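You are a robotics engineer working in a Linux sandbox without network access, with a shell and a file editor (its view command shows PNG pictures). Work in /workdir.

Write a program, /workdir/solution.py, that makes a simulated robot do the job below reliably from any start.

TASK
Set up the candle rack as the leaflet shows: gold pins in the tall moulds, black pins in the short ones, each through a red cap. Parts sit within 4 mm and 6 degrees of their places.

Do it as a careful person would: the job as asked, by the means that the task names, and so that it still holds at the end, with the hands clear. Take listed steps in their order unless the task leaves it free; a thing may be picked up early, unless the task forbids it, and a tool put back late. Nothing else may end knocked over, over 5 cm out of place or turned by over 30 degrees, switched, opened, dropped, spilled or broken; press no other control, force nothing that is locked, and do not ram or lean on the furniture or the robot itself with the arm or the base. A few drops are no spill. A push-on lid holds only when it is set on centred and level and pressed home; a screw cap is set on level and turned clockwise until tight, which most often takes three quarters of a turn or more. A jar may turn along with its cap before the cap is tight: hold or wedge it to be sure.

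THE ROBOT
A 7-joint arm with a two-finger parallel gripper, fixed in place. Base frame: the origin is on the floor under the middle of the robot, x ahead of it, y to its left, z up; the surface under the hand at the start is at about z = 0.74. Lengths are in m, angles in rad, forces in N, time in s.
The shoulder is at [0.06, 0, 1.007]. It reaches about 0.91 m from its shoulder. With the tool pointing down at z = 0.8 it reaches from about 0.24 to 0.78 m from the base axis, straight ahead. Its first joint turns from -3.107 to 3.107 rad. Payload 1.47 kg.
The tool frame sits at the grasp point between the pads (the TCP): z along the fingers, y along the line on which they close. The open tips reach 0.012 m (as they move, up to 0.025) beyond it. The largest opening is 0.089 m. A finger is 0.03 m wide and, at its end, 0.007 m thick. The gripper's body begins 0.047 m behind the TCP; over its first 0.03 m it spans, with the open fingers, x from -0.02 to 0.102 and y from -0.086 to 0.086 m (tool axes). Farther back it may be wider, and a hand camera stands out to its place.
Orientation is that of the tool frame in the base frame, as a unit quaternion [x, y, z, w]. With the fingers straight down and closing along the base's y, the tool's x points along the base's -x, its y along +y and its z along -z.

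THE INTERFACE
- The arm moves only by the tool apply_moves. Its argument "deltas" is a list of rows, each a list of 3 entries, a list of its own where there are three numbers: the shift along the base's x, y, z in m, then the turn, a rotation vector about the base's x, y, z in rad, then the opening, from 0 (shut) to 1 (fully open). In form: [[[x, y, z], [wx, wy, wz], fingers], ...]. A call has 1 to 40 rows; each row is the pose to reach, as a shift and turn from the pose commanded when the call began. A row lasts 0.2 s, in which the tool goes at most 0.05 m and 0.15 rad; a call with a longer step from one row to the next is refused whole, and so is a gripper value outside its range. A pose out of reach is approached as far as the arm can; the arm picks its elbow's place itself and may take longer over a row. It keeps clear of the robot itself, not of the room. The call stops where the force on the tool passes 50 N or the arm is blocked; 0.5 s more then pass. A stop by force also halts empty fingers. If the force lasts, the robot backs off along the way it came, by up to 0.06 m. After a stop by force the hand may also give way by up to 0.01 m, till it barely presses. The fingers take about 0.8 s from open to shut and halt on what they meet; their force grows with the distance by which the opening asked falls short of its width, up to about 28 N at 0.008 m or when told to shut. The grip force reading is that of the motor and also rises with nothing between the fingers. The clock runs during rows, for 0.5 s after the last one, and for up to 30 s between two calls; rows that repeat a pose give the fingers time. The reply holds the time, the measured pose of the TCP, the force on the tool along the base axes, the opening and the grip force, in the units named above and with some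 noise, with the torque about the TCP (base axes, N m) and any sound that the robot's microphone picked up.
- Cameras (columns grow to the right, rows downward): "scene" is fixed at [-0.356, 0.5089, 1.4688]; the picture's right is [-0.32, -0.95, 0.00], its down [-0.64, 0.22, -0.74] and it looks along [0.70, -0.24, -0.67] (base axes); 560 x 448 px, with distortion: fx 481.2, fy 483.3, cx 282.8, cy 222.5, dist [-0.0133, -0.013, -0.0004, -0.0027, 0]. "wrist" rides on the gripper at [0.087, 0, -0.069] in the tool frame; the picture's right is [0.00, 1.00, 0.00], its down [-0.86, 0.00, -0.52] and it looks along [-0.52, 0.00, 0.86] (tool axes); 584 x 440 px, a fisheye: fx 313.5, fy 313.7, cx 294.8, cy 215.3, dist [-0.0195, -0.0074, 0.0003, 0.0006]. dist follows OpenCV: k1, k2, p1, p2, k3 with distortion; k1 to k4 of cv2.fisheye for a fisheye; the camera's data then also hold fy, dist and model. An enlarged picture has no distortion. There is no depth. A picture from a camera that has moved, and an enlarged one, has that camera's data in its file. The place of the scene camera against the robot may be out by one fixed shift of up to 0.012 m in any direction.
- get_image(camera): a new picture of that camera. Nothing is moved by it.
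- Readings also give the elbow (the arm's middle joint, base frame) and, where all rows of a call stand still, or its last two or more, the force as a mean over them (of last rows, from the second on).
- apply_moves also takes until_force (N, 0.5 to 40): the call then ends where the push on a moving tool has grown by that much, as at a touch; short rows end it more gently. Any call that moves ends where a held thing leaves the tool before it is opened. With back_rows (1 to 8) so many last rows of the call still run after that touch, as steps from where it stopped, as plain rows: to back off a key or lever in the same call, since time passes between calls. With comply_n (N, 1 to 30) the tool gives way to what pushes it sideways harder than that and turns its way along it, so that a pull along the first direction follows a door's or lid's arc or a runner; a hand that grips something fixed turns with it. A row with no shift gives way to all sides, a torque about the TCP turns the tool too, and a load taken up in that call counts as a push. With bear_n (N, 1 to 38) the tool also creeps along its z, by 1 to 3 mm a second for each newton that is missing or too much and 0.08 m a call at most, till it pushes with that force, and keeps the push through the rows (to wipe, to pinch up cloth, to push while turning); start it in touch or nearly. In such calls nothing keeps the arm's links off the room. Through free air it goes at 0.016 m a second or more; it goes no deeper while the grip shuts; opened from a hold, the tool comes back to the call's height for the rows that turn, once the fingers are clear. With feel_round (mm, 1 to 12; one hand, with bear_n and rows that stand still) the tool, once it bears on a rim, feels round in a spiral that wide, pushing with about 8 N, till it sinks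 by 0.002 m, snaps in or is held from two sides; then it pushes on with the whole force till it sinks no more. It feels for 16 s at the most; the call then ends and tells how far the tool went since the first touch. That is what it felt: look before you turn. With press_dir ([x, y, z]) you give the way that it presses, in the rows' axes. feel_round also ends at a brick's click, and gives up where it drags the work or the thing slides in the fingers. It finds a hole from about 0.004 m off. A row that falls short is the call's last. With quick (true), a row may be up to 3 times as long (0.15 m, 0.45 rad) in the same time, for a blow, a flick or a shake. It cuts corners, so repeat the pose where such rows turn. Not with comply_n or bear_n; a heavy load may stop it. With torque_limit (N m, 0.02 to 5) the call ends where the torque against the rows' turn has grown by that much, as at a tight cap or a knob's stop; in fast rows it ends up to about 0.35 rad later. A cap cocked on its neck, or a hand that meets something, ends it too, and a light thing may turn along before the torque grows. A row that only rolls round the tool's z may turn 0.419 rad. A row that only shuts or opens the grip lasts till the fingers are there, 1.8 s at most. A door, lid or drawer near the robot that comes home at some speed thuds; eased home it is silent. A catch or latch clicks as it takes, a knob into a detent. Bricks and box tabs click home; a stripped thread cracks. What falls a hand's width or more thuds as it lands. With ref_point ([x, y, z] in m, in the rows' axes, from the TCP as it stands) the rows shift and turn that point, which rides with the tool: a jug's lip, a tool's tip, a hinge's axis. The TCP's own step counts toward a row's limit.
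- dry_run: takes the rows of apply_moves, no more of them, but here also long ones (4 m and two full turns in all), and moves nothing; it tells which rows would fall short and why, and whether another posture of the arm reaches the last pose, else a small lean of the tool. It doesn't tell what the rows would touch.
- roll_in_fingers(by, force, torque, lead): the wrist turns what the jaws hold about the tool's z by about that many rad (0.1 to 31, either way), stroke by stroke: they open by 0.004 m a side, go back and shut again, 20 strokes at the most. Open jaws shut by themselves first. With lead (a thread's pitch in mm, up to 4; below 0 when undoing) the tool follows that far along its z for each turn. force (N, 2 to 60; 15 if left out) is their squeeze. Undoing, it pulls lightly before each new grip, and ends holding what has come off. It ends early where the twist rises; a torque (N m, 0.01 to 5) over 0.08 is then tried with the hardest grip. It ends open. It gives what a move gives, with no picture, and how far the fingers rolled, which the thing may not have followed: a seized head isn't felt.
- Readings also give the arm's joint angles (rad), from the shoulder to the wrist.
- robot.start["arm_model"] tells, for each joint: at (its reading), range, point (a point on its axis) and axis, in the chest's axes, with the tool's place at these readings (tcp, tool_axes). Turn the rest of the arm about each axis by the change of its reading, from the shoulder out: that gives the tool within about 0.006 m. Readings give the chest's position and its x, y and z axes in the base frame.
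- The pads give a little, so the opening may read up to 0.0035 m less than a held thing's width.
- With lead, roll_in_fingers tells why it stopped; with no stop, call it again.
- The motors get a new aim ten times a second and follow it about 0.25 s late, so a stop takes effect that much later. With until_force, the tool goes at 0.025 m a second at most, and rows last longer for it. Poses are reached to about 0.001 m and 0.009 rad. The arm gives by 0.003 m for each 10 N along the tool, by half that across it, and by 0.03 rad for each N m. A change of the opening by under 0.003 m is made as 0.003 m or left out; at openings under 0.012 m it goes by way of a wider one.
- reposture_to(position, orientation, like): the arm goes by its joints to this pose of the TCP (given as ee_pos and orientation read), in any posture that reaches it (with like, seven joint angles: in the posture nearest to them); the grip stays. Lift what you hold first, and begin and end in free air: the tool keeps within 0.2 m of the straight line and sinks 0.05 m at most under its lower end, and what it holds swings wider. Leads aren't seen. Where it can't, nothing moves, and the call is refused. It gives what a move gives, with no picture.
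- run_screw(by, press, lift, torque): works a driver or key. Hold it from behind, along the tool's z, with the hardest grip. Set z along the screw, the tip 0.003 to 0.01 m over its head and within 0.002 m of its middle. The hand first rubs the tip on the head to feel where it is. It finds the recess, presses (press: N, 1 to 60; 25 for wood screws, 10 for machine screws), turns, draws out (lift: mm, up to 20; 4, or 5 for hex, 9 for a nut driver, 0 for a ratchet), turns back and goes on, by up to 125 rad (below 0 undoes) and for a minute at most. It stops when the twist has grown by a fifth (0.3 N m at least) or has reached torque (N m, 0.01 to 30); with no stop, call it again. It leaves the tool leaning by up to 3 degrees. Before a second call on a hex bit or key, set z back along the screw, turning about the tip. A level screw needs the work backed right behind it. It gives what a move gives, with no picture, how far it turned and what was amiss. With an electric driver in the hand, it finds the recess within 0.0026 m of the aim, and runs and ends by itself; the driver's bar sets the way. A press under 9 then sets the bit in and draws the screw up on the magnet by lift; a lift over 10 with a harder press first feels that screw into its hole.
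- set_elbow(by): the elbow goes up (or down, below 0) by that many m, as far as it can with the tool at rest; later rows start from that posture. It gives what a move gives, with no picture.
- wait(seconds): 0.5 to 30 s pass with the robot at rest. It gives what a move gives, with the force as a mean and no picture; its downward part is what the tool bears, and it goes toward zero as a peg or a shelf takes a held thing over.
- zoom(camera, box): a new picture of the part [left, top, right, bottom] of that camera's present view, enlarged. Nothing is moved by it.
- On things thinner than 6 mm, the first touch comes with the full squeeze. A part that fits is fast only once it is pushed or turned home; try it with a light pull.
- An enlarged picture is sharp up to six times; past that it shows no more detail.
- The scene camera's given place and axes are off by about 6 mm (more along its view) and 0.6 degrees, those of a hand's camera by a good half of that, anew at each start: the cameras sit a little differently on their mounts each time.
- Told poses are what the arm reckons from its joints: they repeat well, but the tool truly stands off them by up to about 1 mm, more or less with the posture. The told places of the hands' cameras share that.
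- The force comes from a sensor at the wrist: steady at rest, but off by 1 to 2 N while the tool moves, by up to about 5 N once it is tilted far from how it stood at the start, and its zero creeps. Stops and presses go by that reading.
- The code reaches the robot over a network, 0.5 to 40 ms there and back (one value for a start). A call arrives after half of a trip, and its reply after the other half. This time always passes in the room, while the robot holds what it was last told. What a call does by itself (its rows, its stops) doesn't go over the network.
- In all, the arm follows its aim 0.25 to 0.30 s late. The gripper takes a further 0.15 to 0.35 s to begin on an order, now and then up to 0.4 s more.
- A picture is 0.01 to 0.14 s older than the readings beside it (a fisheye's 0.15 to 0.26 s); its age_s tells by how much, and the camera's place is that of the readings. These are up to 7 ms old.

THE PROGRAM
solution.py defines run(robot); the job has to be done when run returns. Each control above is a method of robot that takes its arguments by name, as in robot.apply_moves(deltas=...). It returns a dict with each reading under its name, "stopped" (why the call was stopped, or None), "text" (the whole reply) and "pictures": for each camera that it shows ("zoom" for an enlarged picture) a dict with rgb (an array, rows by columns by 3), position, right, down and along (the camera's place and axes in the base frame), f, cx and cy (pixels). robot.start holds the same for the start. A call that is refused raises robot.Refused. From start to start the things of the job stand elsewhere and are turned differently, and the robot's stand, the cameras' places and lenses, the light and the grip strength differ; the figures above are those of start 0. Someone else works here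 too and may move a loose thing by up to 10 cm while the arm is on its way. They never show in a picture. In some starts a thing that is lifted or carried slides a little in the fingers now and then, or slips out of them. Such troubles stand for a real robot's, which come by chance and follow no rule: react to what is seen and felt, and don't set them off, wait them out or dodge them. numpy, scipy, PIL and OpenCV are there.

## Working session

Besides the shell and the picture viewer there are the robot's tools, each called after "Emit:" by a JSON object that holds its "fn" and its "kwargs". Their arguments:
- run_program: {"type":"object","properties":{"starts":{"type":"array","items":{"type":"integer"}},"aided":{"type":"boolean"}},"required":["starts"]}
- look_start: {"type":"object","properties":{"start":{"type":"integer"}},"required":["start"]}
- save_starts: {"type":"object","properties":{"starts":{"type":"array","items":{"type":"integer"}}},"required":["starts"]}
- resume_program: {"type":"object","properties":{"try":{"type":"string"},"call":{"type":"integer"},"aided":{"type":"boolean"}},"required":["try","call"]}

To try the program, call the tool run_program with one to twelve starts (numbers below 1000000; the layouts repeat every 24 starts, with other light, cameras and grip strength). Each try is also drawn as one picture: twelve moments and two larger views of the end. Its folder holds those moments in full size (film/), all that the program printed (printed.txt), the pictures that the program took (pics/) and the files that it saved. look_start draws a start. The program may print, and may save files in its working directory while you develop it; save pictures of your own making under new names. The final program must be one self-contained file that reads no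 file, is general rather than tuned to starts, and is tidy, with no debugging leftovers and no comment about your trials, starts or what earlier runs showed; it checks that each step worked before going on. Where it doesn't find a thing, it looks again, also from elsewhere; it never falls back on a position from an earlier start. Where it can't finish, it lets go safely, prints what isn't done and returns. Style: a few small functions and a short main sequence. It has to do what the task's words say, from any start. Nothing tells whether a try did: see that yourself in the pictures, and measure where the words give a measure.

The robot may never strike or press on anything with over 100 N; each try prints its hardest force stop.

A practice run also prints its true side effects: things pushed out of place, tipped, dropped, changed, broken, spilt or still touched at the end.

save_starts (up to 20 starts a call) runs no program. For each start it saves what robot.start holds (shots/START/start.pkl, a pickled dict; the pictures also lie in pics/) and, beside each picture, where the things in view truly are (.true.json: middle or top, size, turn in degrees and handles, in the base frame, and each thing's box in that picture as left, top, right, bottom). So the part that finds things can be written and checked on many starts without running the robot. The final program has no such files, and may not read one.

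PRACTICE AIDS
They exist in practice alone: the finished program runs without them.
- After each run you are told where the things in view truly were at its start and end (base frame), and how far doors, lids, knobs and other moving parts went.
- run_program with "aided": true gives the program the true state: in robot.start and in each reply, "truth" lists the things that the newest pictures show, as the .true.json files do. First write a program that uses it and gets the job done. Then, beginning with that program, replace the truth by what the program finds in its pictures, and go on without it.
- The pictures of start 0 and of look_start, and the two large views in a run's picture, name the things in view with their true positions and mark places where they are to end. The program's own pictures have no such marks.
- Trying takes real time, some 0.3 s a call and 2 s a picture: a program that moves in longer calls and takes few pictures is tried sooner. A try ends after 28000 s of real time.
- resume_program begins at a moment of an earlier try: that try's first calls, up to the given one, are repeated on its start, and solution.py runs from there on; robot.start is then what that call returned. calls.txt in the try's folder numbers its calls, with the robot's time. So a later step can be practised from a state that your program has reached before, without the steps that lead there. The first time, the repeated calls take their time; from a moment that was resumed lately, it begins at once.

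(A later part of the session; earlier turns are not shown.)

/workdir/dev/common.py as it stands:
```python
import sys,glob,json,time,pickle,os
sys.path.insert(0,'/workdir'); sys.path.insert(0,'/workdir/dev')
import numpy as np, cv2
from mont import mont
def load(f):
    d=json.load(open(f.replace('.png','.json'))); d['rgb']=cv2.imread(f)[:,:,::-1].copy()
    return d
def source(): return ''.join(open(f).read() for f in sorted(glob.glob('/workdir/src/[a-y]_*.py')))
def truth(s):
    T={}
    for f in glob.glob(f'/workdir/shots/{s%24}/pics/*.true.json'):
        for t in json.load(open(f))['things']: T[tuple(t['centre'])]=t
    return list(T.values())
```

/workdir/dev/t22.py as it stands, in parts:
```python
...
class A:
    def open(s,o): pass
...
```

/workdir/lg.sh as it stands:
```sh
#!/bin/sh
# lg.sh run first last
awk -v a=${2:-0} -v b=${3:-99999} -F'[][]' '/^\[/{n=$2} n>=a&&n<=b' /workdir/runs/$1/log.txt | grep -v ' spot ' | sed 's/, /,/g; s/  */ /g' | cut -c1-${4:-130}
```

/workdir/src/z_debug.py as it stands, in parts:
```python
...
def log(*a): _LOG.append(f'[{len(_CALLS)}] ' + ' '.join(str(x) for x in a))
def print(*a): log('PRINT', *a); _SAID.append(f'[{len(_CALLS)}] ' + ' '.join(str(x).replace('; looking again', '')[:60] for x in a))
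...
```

View /workdir/m.png

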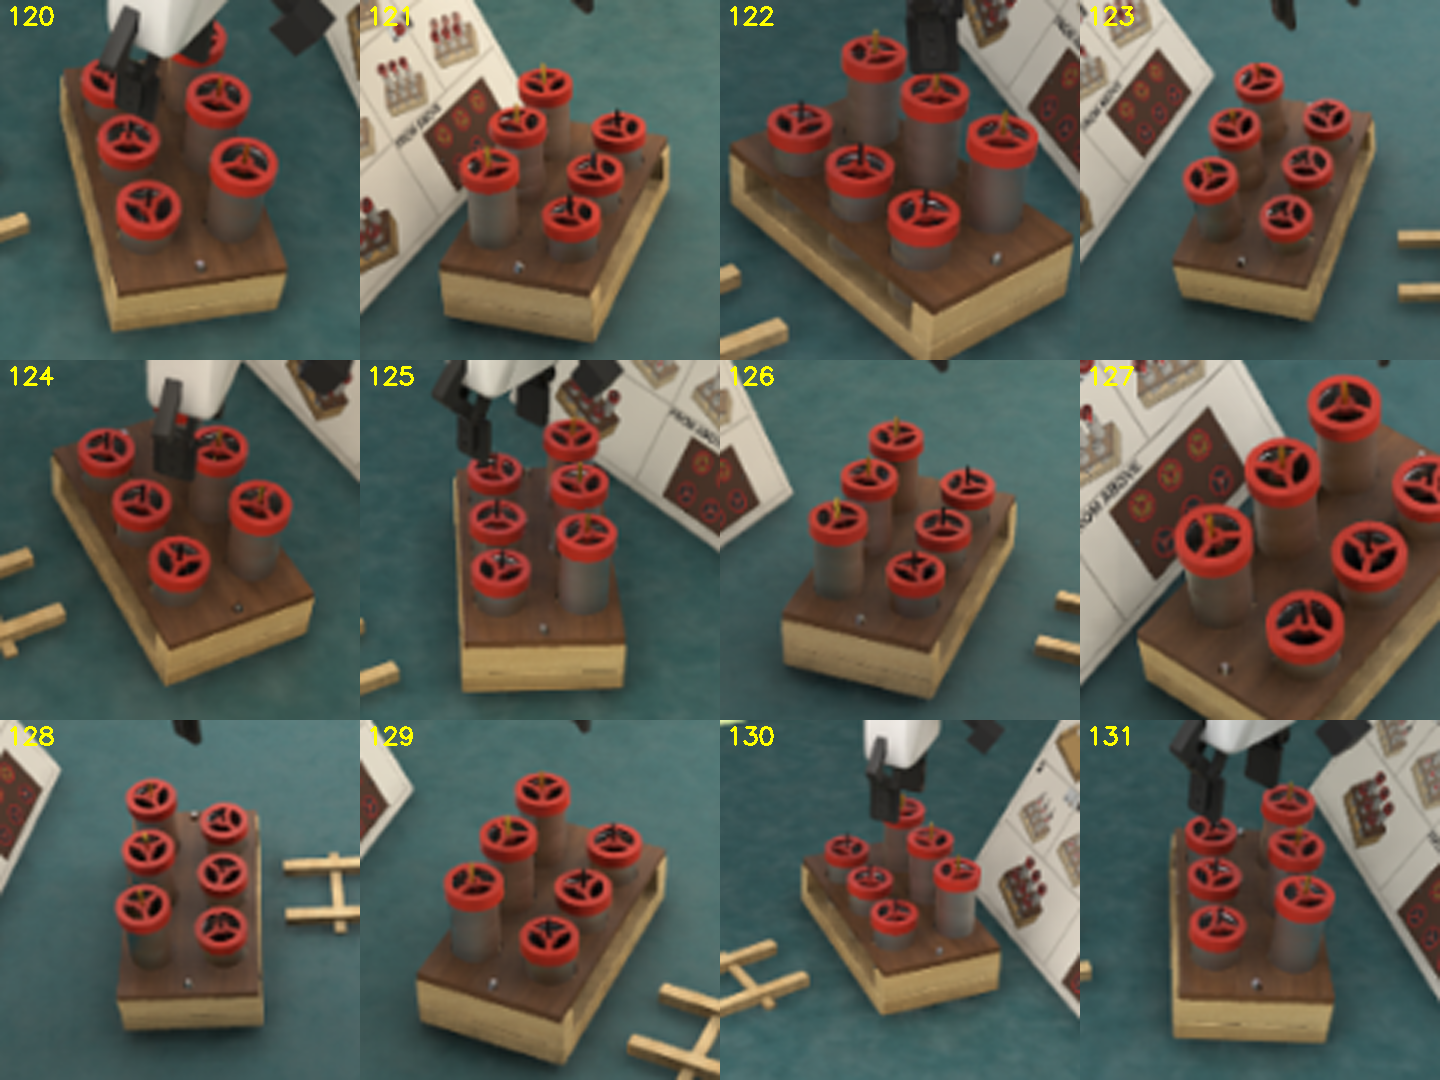

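```bash
cd /workdir; cp -r src old/src_033; cat dev/stress.py; ./lg.sh 033_start126 78 135 150 | head -70; for r in runs/0{24,25,29,30}_start*; do echo -n "$r "; tail -1 $r/printed.txt | cut -c1-150; done 2>/dev/null | head -40
```

```text
# practice only: drop some parts on purpose, to exercise the recovery
_P = {'plate': .2, 'tall mould': .35, 'short mould': .35, 'gold pin': .45, 'black pin': .45, 'cap': .12}
_RNG, _DROPS = [], []
_insert = insert
def insert(bench, base, seat_on):
    arm, part = bench.arm, bench.arm.held
    if not _RNG: _RNG.append(np.random.default_rng(int(abs(arm.robot.start['ee_pos'][0] * 1e4) + abs(arm.robot.start['pictures']['scene']['f'] * 100)) + SEED))
    rng = _RNG[0]
    if rng.random() < _P[part.kind] and len(_DROPS) < 7 and _DROPS[-1:] != [len(bench.built)]:
        _DROPS.append(len(bench.built))
        tilt = rng.uniform(-1, 1) * {'plate': 4, 'cap': 60, 'gold pin': 25, 'black pin': 25}.get(part.kind, 14) * DEG
        h = rng.uniform(0.07, 0.14) + 0.06 * (part.kind == 'cap')
        up = within_reach(shifted(arm.T, h * UP)); arm.follow(sweep(arm.T, up, 0.02))
        arm.follow(sweep(arm.T, within_reach(arm.T @ pose(turn=(0, tilt, 0)))))
        log('DROP', part.kind, _at(part), 'tilt', round(tilt / DEG)); arm.open(arm.width + 0.03)
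        if SEATCHECK:
            arm.rise(0.05); p = Thing(part.kind, base.T @ seat_on); log('ABSENT', is_seated(bench, p, bench.circle(p), 0.5)); arm.travel(hand_pose(around(bearing(arm.T[:3, 3]), 0.3, 1.1)), bench.others(), 1.0)
        raise Trouble(f'dropped {part.kind}')
    _insert(bench, base, seat_on)
    if SEATCHECK and rng.random() < 0.15: raise Trouble('pretend doubt')
[79] fit L_eye_part tall mould q0.82 m83 d [-0.1,-0.2,-0.6] [0.0,0.0,0.0] at [643.0,145.7,793.3] 
[80] bring 1 calls err [0.65,0.16,0.63] [0.1,0.2,-0.1]
[81] lower 35.4 free moved [0.7,0.1,-35.6] F [0.1,-0.1,0.3] w 0.0583
[82] held twist 1 lean 0 w 0.0441 
[83] STOP stopped in row 6: the held thing left the tool; the commanded pose is now the measured one [0.6424,0.1461,0.9124]
[83] PRINT the tall mould slipped out of the fingers
[85] SURVEY
[88] set_elbow [0.53,-0.13,0.46,2.0,0.09,0.82,-0.06] -> [0.53,-0.13,0.46,2.0,0.09,0.82,-0.06]
[95] set_elbow [-0.47,-0.14,-0.52,2.01,-0.1,0.82,0.07] -> [-0.47,-0.14,-0.52,2.01,-0.1,0.82,0.07]
[98] set_elbow [-0.41,-0.85,-0.41,2.45,-0.43,1.18,0.38] -> [-0.41,-0.85,-0.41,2.45,-0.43,1.18,0.38]
[105] fit L_follow_rack plate q0.78 m1954 d [-0.5,-0.0,0.0] [0.0,0.0,-0.4] at [512.0,17.5,797.2] 
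[105] surveyed; missing [] []
[105] PICK tall mould at [643.4,143.0,793.7] r 0.601
[109] fit L_eye_part tall mould q0.87 m93 d [0.7,1.7,0.1] [0.0,0.0,0.0] at [643.6,144.8,793.8] rival tall mould m66
[110] bring 1 calls err [0.55,0.33,-0.04] [0.2,0.1,-0.2]
[111] lower 36.0 free moved [0.2,0.2,-36.1] F [-0.3,-0.2,0.3] w 0.0583
[112] held twist 1 lean 0 w 0.0435 
[115] fit L_measure_grip tall mould q0.72 m60 d [1.2,0.2,0.7] [-0.1,0.3,-0.0] at [548.4,17.9,871.3] 
[115] fit measure_grip tall mould q0.67 d [0.1,0.2,0.0] [-0.1,0.5,-0.0] at [548.7,18.2,871.9]
[115] fit eye_seat plate q0.77 d [0.1,0.1,0.4] [0.0,0.0,-0.0] at [511.9,17.5,797.6]
[121] bring 6 calls err [0.26,0.37,-0.24] [-0.0,-0.1,0.0]
[122] lower 45.7 hit moved [0.0,0.2,-41.6] F [-0.2,-0.2,0.5] w 0.0435
[125] fit is_seated tall mould q0.90 d [-0.0,0.8,-0.1] [0.0,0.0,0.0] at [548.4,17.8,818.0]
[125] PICK tall mould at [540.0,461.0,793.7] r 0.666
[129] fit L_eye_part tall mould q0.83 m101 d [0.6,-1.0,-0.9] [0.0,0.0,0.0] at [540.3,459.9,794.6] axis [0.0,0.0,-1.0] rival tall mould m91
[131] fit L_eye_part tall mould q0.78 m60 d [-0.1,-0.0,-0.2] [0.0,0.0,0.0] at [541.2,460.8,794.4] rival tall mould m24
[133] fit L_eye_part tall mould q0.85 m88 d [-1.0,0.0,-1.4] [0.0,0.0,0.0] at [540.5,461.0,793.0] 
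[134] bring 1 calls err [-0.11,0.23,-0.25] [-0.3,0.0,0.1]
[135] lower 36.3 free moved [0.1,-0.1,-36.3] F [-0.2,-0.4,0.4] w 0.058
runs/024_start54 0 said; last [] calls 49 real 71
runs/025_start54 0 said; last [] calls 67 real 107
runs/029_start19 1 said; last ['[301] the fingers did not get the cap'] calls 434 real 559
runs/029_start22 0 said; last [] calls 397 real 521
runs/030_start12 1 said; last ['[313] the cap is not where it was'] calls 420 real 772
runs/030_start13 2 said; last ['[246] Not in place: 3 x gold pin, 3 x black pin, 6 x cap'] calls 248 real 513
runs/030_start14 2 said; last ['[271] Not in place: 1 x gold pin, 3 x black pin, 6 x cap'] calls 273 real 527
runs/030_start15 2 said; last ['[360] Not in place: 4 x cap'] calls 362 real 698
runs/030_start16 2 said; last ['[154] Not in place: 1 x tall mould, 3 x short mould, 3 x gold pin, 3 x black pin'] calls 156 real 371
runs/030_start17 2 said; last ['[285] Not in place: 3 x black pin, 6 x cap'] calls 287 real 572
runs/030_start18 2 said; last ['[355] Not in place: 6 x cap'] calls 357 real 664
runs/030_start19 3 said; last ['[379] Not in place: 6 x cap'] calls 381 real 712
runs/030_start20 2 said; last ['[160] Not in place: 1 x tall mould, 3 x short mould, 3 x gold pin, 3 x black pin'] calls 162 real 393
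runs/030_start21 2 said; last ['[263] Not in place: 2 x gold pin, 3 x black pin, 6 x cap'] calls 265 real 527
runs/030_start22 3 said; last ['[299] Not in place: 1 x gold pin, 3 x black pin, 6 x cap'] calls 301 real 608
runs/030_start23 2 said; last ['[138] Not in place: 2 x tall mould, 3 x short mould, 3 x gold pin, 3 x black pin'] calls 140 real 357
```

```bash
cd /workdir; python3 - <<'E'
import glob,re,numpy as np
for run in ('027','028','032','033'):
    d=[]
    for f in sorted(glob.glob(f'runs/{run}_start*/log.txt')):
        for l in open(f):
            m=re.search(r'L_eye_part (\w+ mould) q(\S+) m(-?\d+) .*?(axis \S+ )?rival \w+ mould m(-?\d+)',l)
            if m:
                s=int(m[3])-int(m[5]); flipped=bool(m[4]) and '-1.0]' in m[4]
                if m[4] and not flipped: continue
                d.append(-s if flipped else s)
                if flipped: print(f,l.strip()[:150])
    d=np.sort(d); print(run,len(d),d[:12],np.median(d))
E
cat dev/rec.py; ls runs | cut -c1-3 | uniq -c | tr '\n' ' '
```

```text
027 76 [ 1  7  8 10 11 11 11 14 14 14 15 15] 21.0
028 0 [] nan
032 76 [ 7 10 12 12 13 14 14 15 15 16 17 17] 20.0
033 95 [0 0 0 1 1 1 1 1 1 1 1 2] 8.0
from common import *
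exec(source())
class Run:
    def __init__(s,name,mount=None):
        s.dir='/workdir/runs/'+name
        s.st,s.calls=pickle.load(open(s.dir+'/calls.pkl','rb'))
        files=[f for f in sorted(glob.glob(s.dir+'/pics/*.png'),key=lambda f:int(os.path.basename(f).split('_')[0])) if '/000_' not in f]
        k=0; s.pic={}
        for i,(n,kw,r) in enumerate(s.calls):
            if r.get('pictures'): s.pic[i+1]=files[k]; k+=1
        if mount is None:
            if os.path.exists(s.dir+'/mount.npy'): mount=np.load(s.dir+'/mount.npy')
            else:
                c=pickle.load(open('/workdir/dev/cal.pkl','rb'))[int(name.split('start')[1])]; mount=c[0] if isinstance(c,tuple) else c
        s.mount=mount
    def arm(s,n):
        while 'ee_pos' not in s.calls[n-1][2] or s.calls[n-1][0] in ('get_image','zoom'): n-=1
        r=s.calls[n-1][2]; T=pose(r['ee_pos']); T[:3,:3]=Rotation.from_quat(r['orientation']).as_matrix(); return T,r['width']
    def view(s,n):
        p=dict(list(s.calls[n-1][2]['pictures'].values())[0]); p['rgb']=cv2.imread(s.pic[n])[:,:,::-1].copy(); p['file']=s.pic[n]
        T,w=s.arm(n); return View(p,s.mount,[Thing('hand',T,hand_shape(max(w,0)))])
    def views(s,a,b): return [s.view(n) for n in s.pic if a<=n<=b]
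def overlay(things,v,others=(),label='',crop=None):
    im=v.picture['rgb'][:,:,::-1].copy(); z=1
    if crop:
        c=v.project(apply(things[0].T,things[0].shape.high[2]/2*UP)); z=3; o=np.clip(c-crop,0,np.array(im.shape[1::-1])-2*crop).astype(int)
        im=cv2.resize(im[o[1]:o[1]+2*crop,o[0]:o[0]+2*crop],None,fx=z,fy=z,interpolation=cv2.INTER_CUBIC)
    else: o=np.zeros(2)
    for thing in things:
        P,Tn=visible_edges(thing,v,others)
        if len(P)>2:
            W=apply(thing.T,P); uv=v.project(W); px,n,ok=v.edges_near(W,Tn@thing.T[:3,:3].T,0.5*MM); r=abs(((uv-px)*n).sum(1))
            for p,g in zip((uv-o+.5)*z-.5,ok&(r<1)): cv2.circle(im,(int(p[0]*16),int(p[1]*16)),18,(0,255,0) if g else (255,0,255),-1,cv2.LINE_AA,4)
    cv2.putText(im,label,(4,16),0,0.55,(0,255,255),1,cv2.LINE_AA); return im
def r1(a,n=1): return np.round(np.asarray(a,float),n).tolist()
      1 002       1 003       1 004       1 005       1 006       2 007      12 008       1 009       1 010       1 011       4 012       8 013       1 014       4 015       6 016       6 017      12 018       1 019       8 020       1 021       1 022       1 023       1 024       1 025      12 026      12 027      12 028       2 029      12 030       8 031      12 032      12 033 
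numpy/_core/fromnumeric.py:3860: RuntimeWarning: Mean of empty slice.
  return _methods._mean(a, axis=axis, dtype=dtype,
numpy/_core/_methods.py:144: RuntimeWarning: invalid value encountered in scalar divide
  ret = ret.dtype.type(ret / rcount)
```

```bash
cd /workdir; grep -E "L_eye_part \w+ mould.*axis \[[^]]*,-1\.0\]" runs/*/log.txt | cut -c1-170 | sed 's/,/,/g' | head -40; echo; grep -cE "L_eye_part \w+ mould.*axis \[[^]]*-1\.0\]" runs/033*/log.txt; grep -hE "L_eye_part \w+ mould.*axis" runs/033*/log.txt | head -5;  grep -lE "mould.*axis \[[^]]*, -1\.0\]" runs/*/log.txt
```

```text
runs/033_start120/log.txt:1
runs/033_start121/log.txt:1
runs/033_start122/log.txt:1
runs/033_start123/log.txt:1
runs/033_start124/log.txt:4
runs/033_start125/log.txt:0
runs/033_start126/log.txt:4
runs/033_start127/log.txt:3
runs/033_start128/log.txt:2
runs/033_start129/log.txt:3
runs/033_start130/log.txt:1
runs/033_start131/log.txt:1
[73]  fit L_eye_part tall mould q0.82 m99 d [1.0, -0.3, -0.9] [0.0, 0.0, 0.0] at [327.3, 484.9, 795.5] axis [0.0, 0.0, -1.0] rival tall mould m83
[73]  fit L_eye_part tall mould q0.76 m85 d [1.1, -0.1, -0.9] [0.0, 0.0, 0.0] at [186.1, 573.0, 795.8] axis [0.0, 0.0, -1.0] rival tall mould m84
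[55]  fit L_eye_part tall mould q0.72 m75 d [-0.2, -1.4, -0.8] [0.0, 0.0, 0.0] at [249.7, 388.4, 795.1] axis [0.0, 0.0, -1.0] rival tall mould m71
[55]  fit L_eye_part tall mould q0.82 m98 d [0.9, 0.4, -1.1] [0.0, 0.0, 0.0] at [533.8, 342.3, 796.2] axis [0.0, 0.0, -1.0] rival tall mould m94
[59]  fit L_eye_part tall mould q0.81 m97 d [0.9, -0.2, -1.0] [0.0, 0.0, 0.0] at [343.2, 525.4, 795.4] axis [0.0, 0.0, -1.0] rival tall mould m94
runs/015_start1/log.txt
runs/015_start4/log.txt
runs/015_start7/log.txt
runs/016_start1/log.txt
runs/016_start6/log.txt
runs/017_start1/log.txt
runs/017_start2/log.txt
runs/017_start4/log.txt
runs/017_start6/log.txt
runs/018_start34/log.txt
runs/020_start50/log.txt
runs/020_start51/log.txt
runs/020_start53/log.txt
runs/020_start57/log.txt
runs/020_start58/log.txt
runs/026_start74/log.txt
runs/026_start82/log.txt
runs/027_start100/log.txt
runs/027_start96/log.txt
runs/030_start22/log.txt
runs/031_start13/log.txt
runs/031_start18/log.txt
runs/031_start21/log.txt
runs/032_start112/log.txt
runs/033_start120/log.txt
runs/033_start121/log.txt
runs/033_start122/log.txt
runs/033_start123/log.txt
runs/033_start124/log.txt
runs/033_start126/log.txt
runs/033_start127/log.txt
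runs/033_start128/log.txt
runs/033_start129/log.txt
runs/033_start130/log.txt
runs/033_start131/log.txt
```

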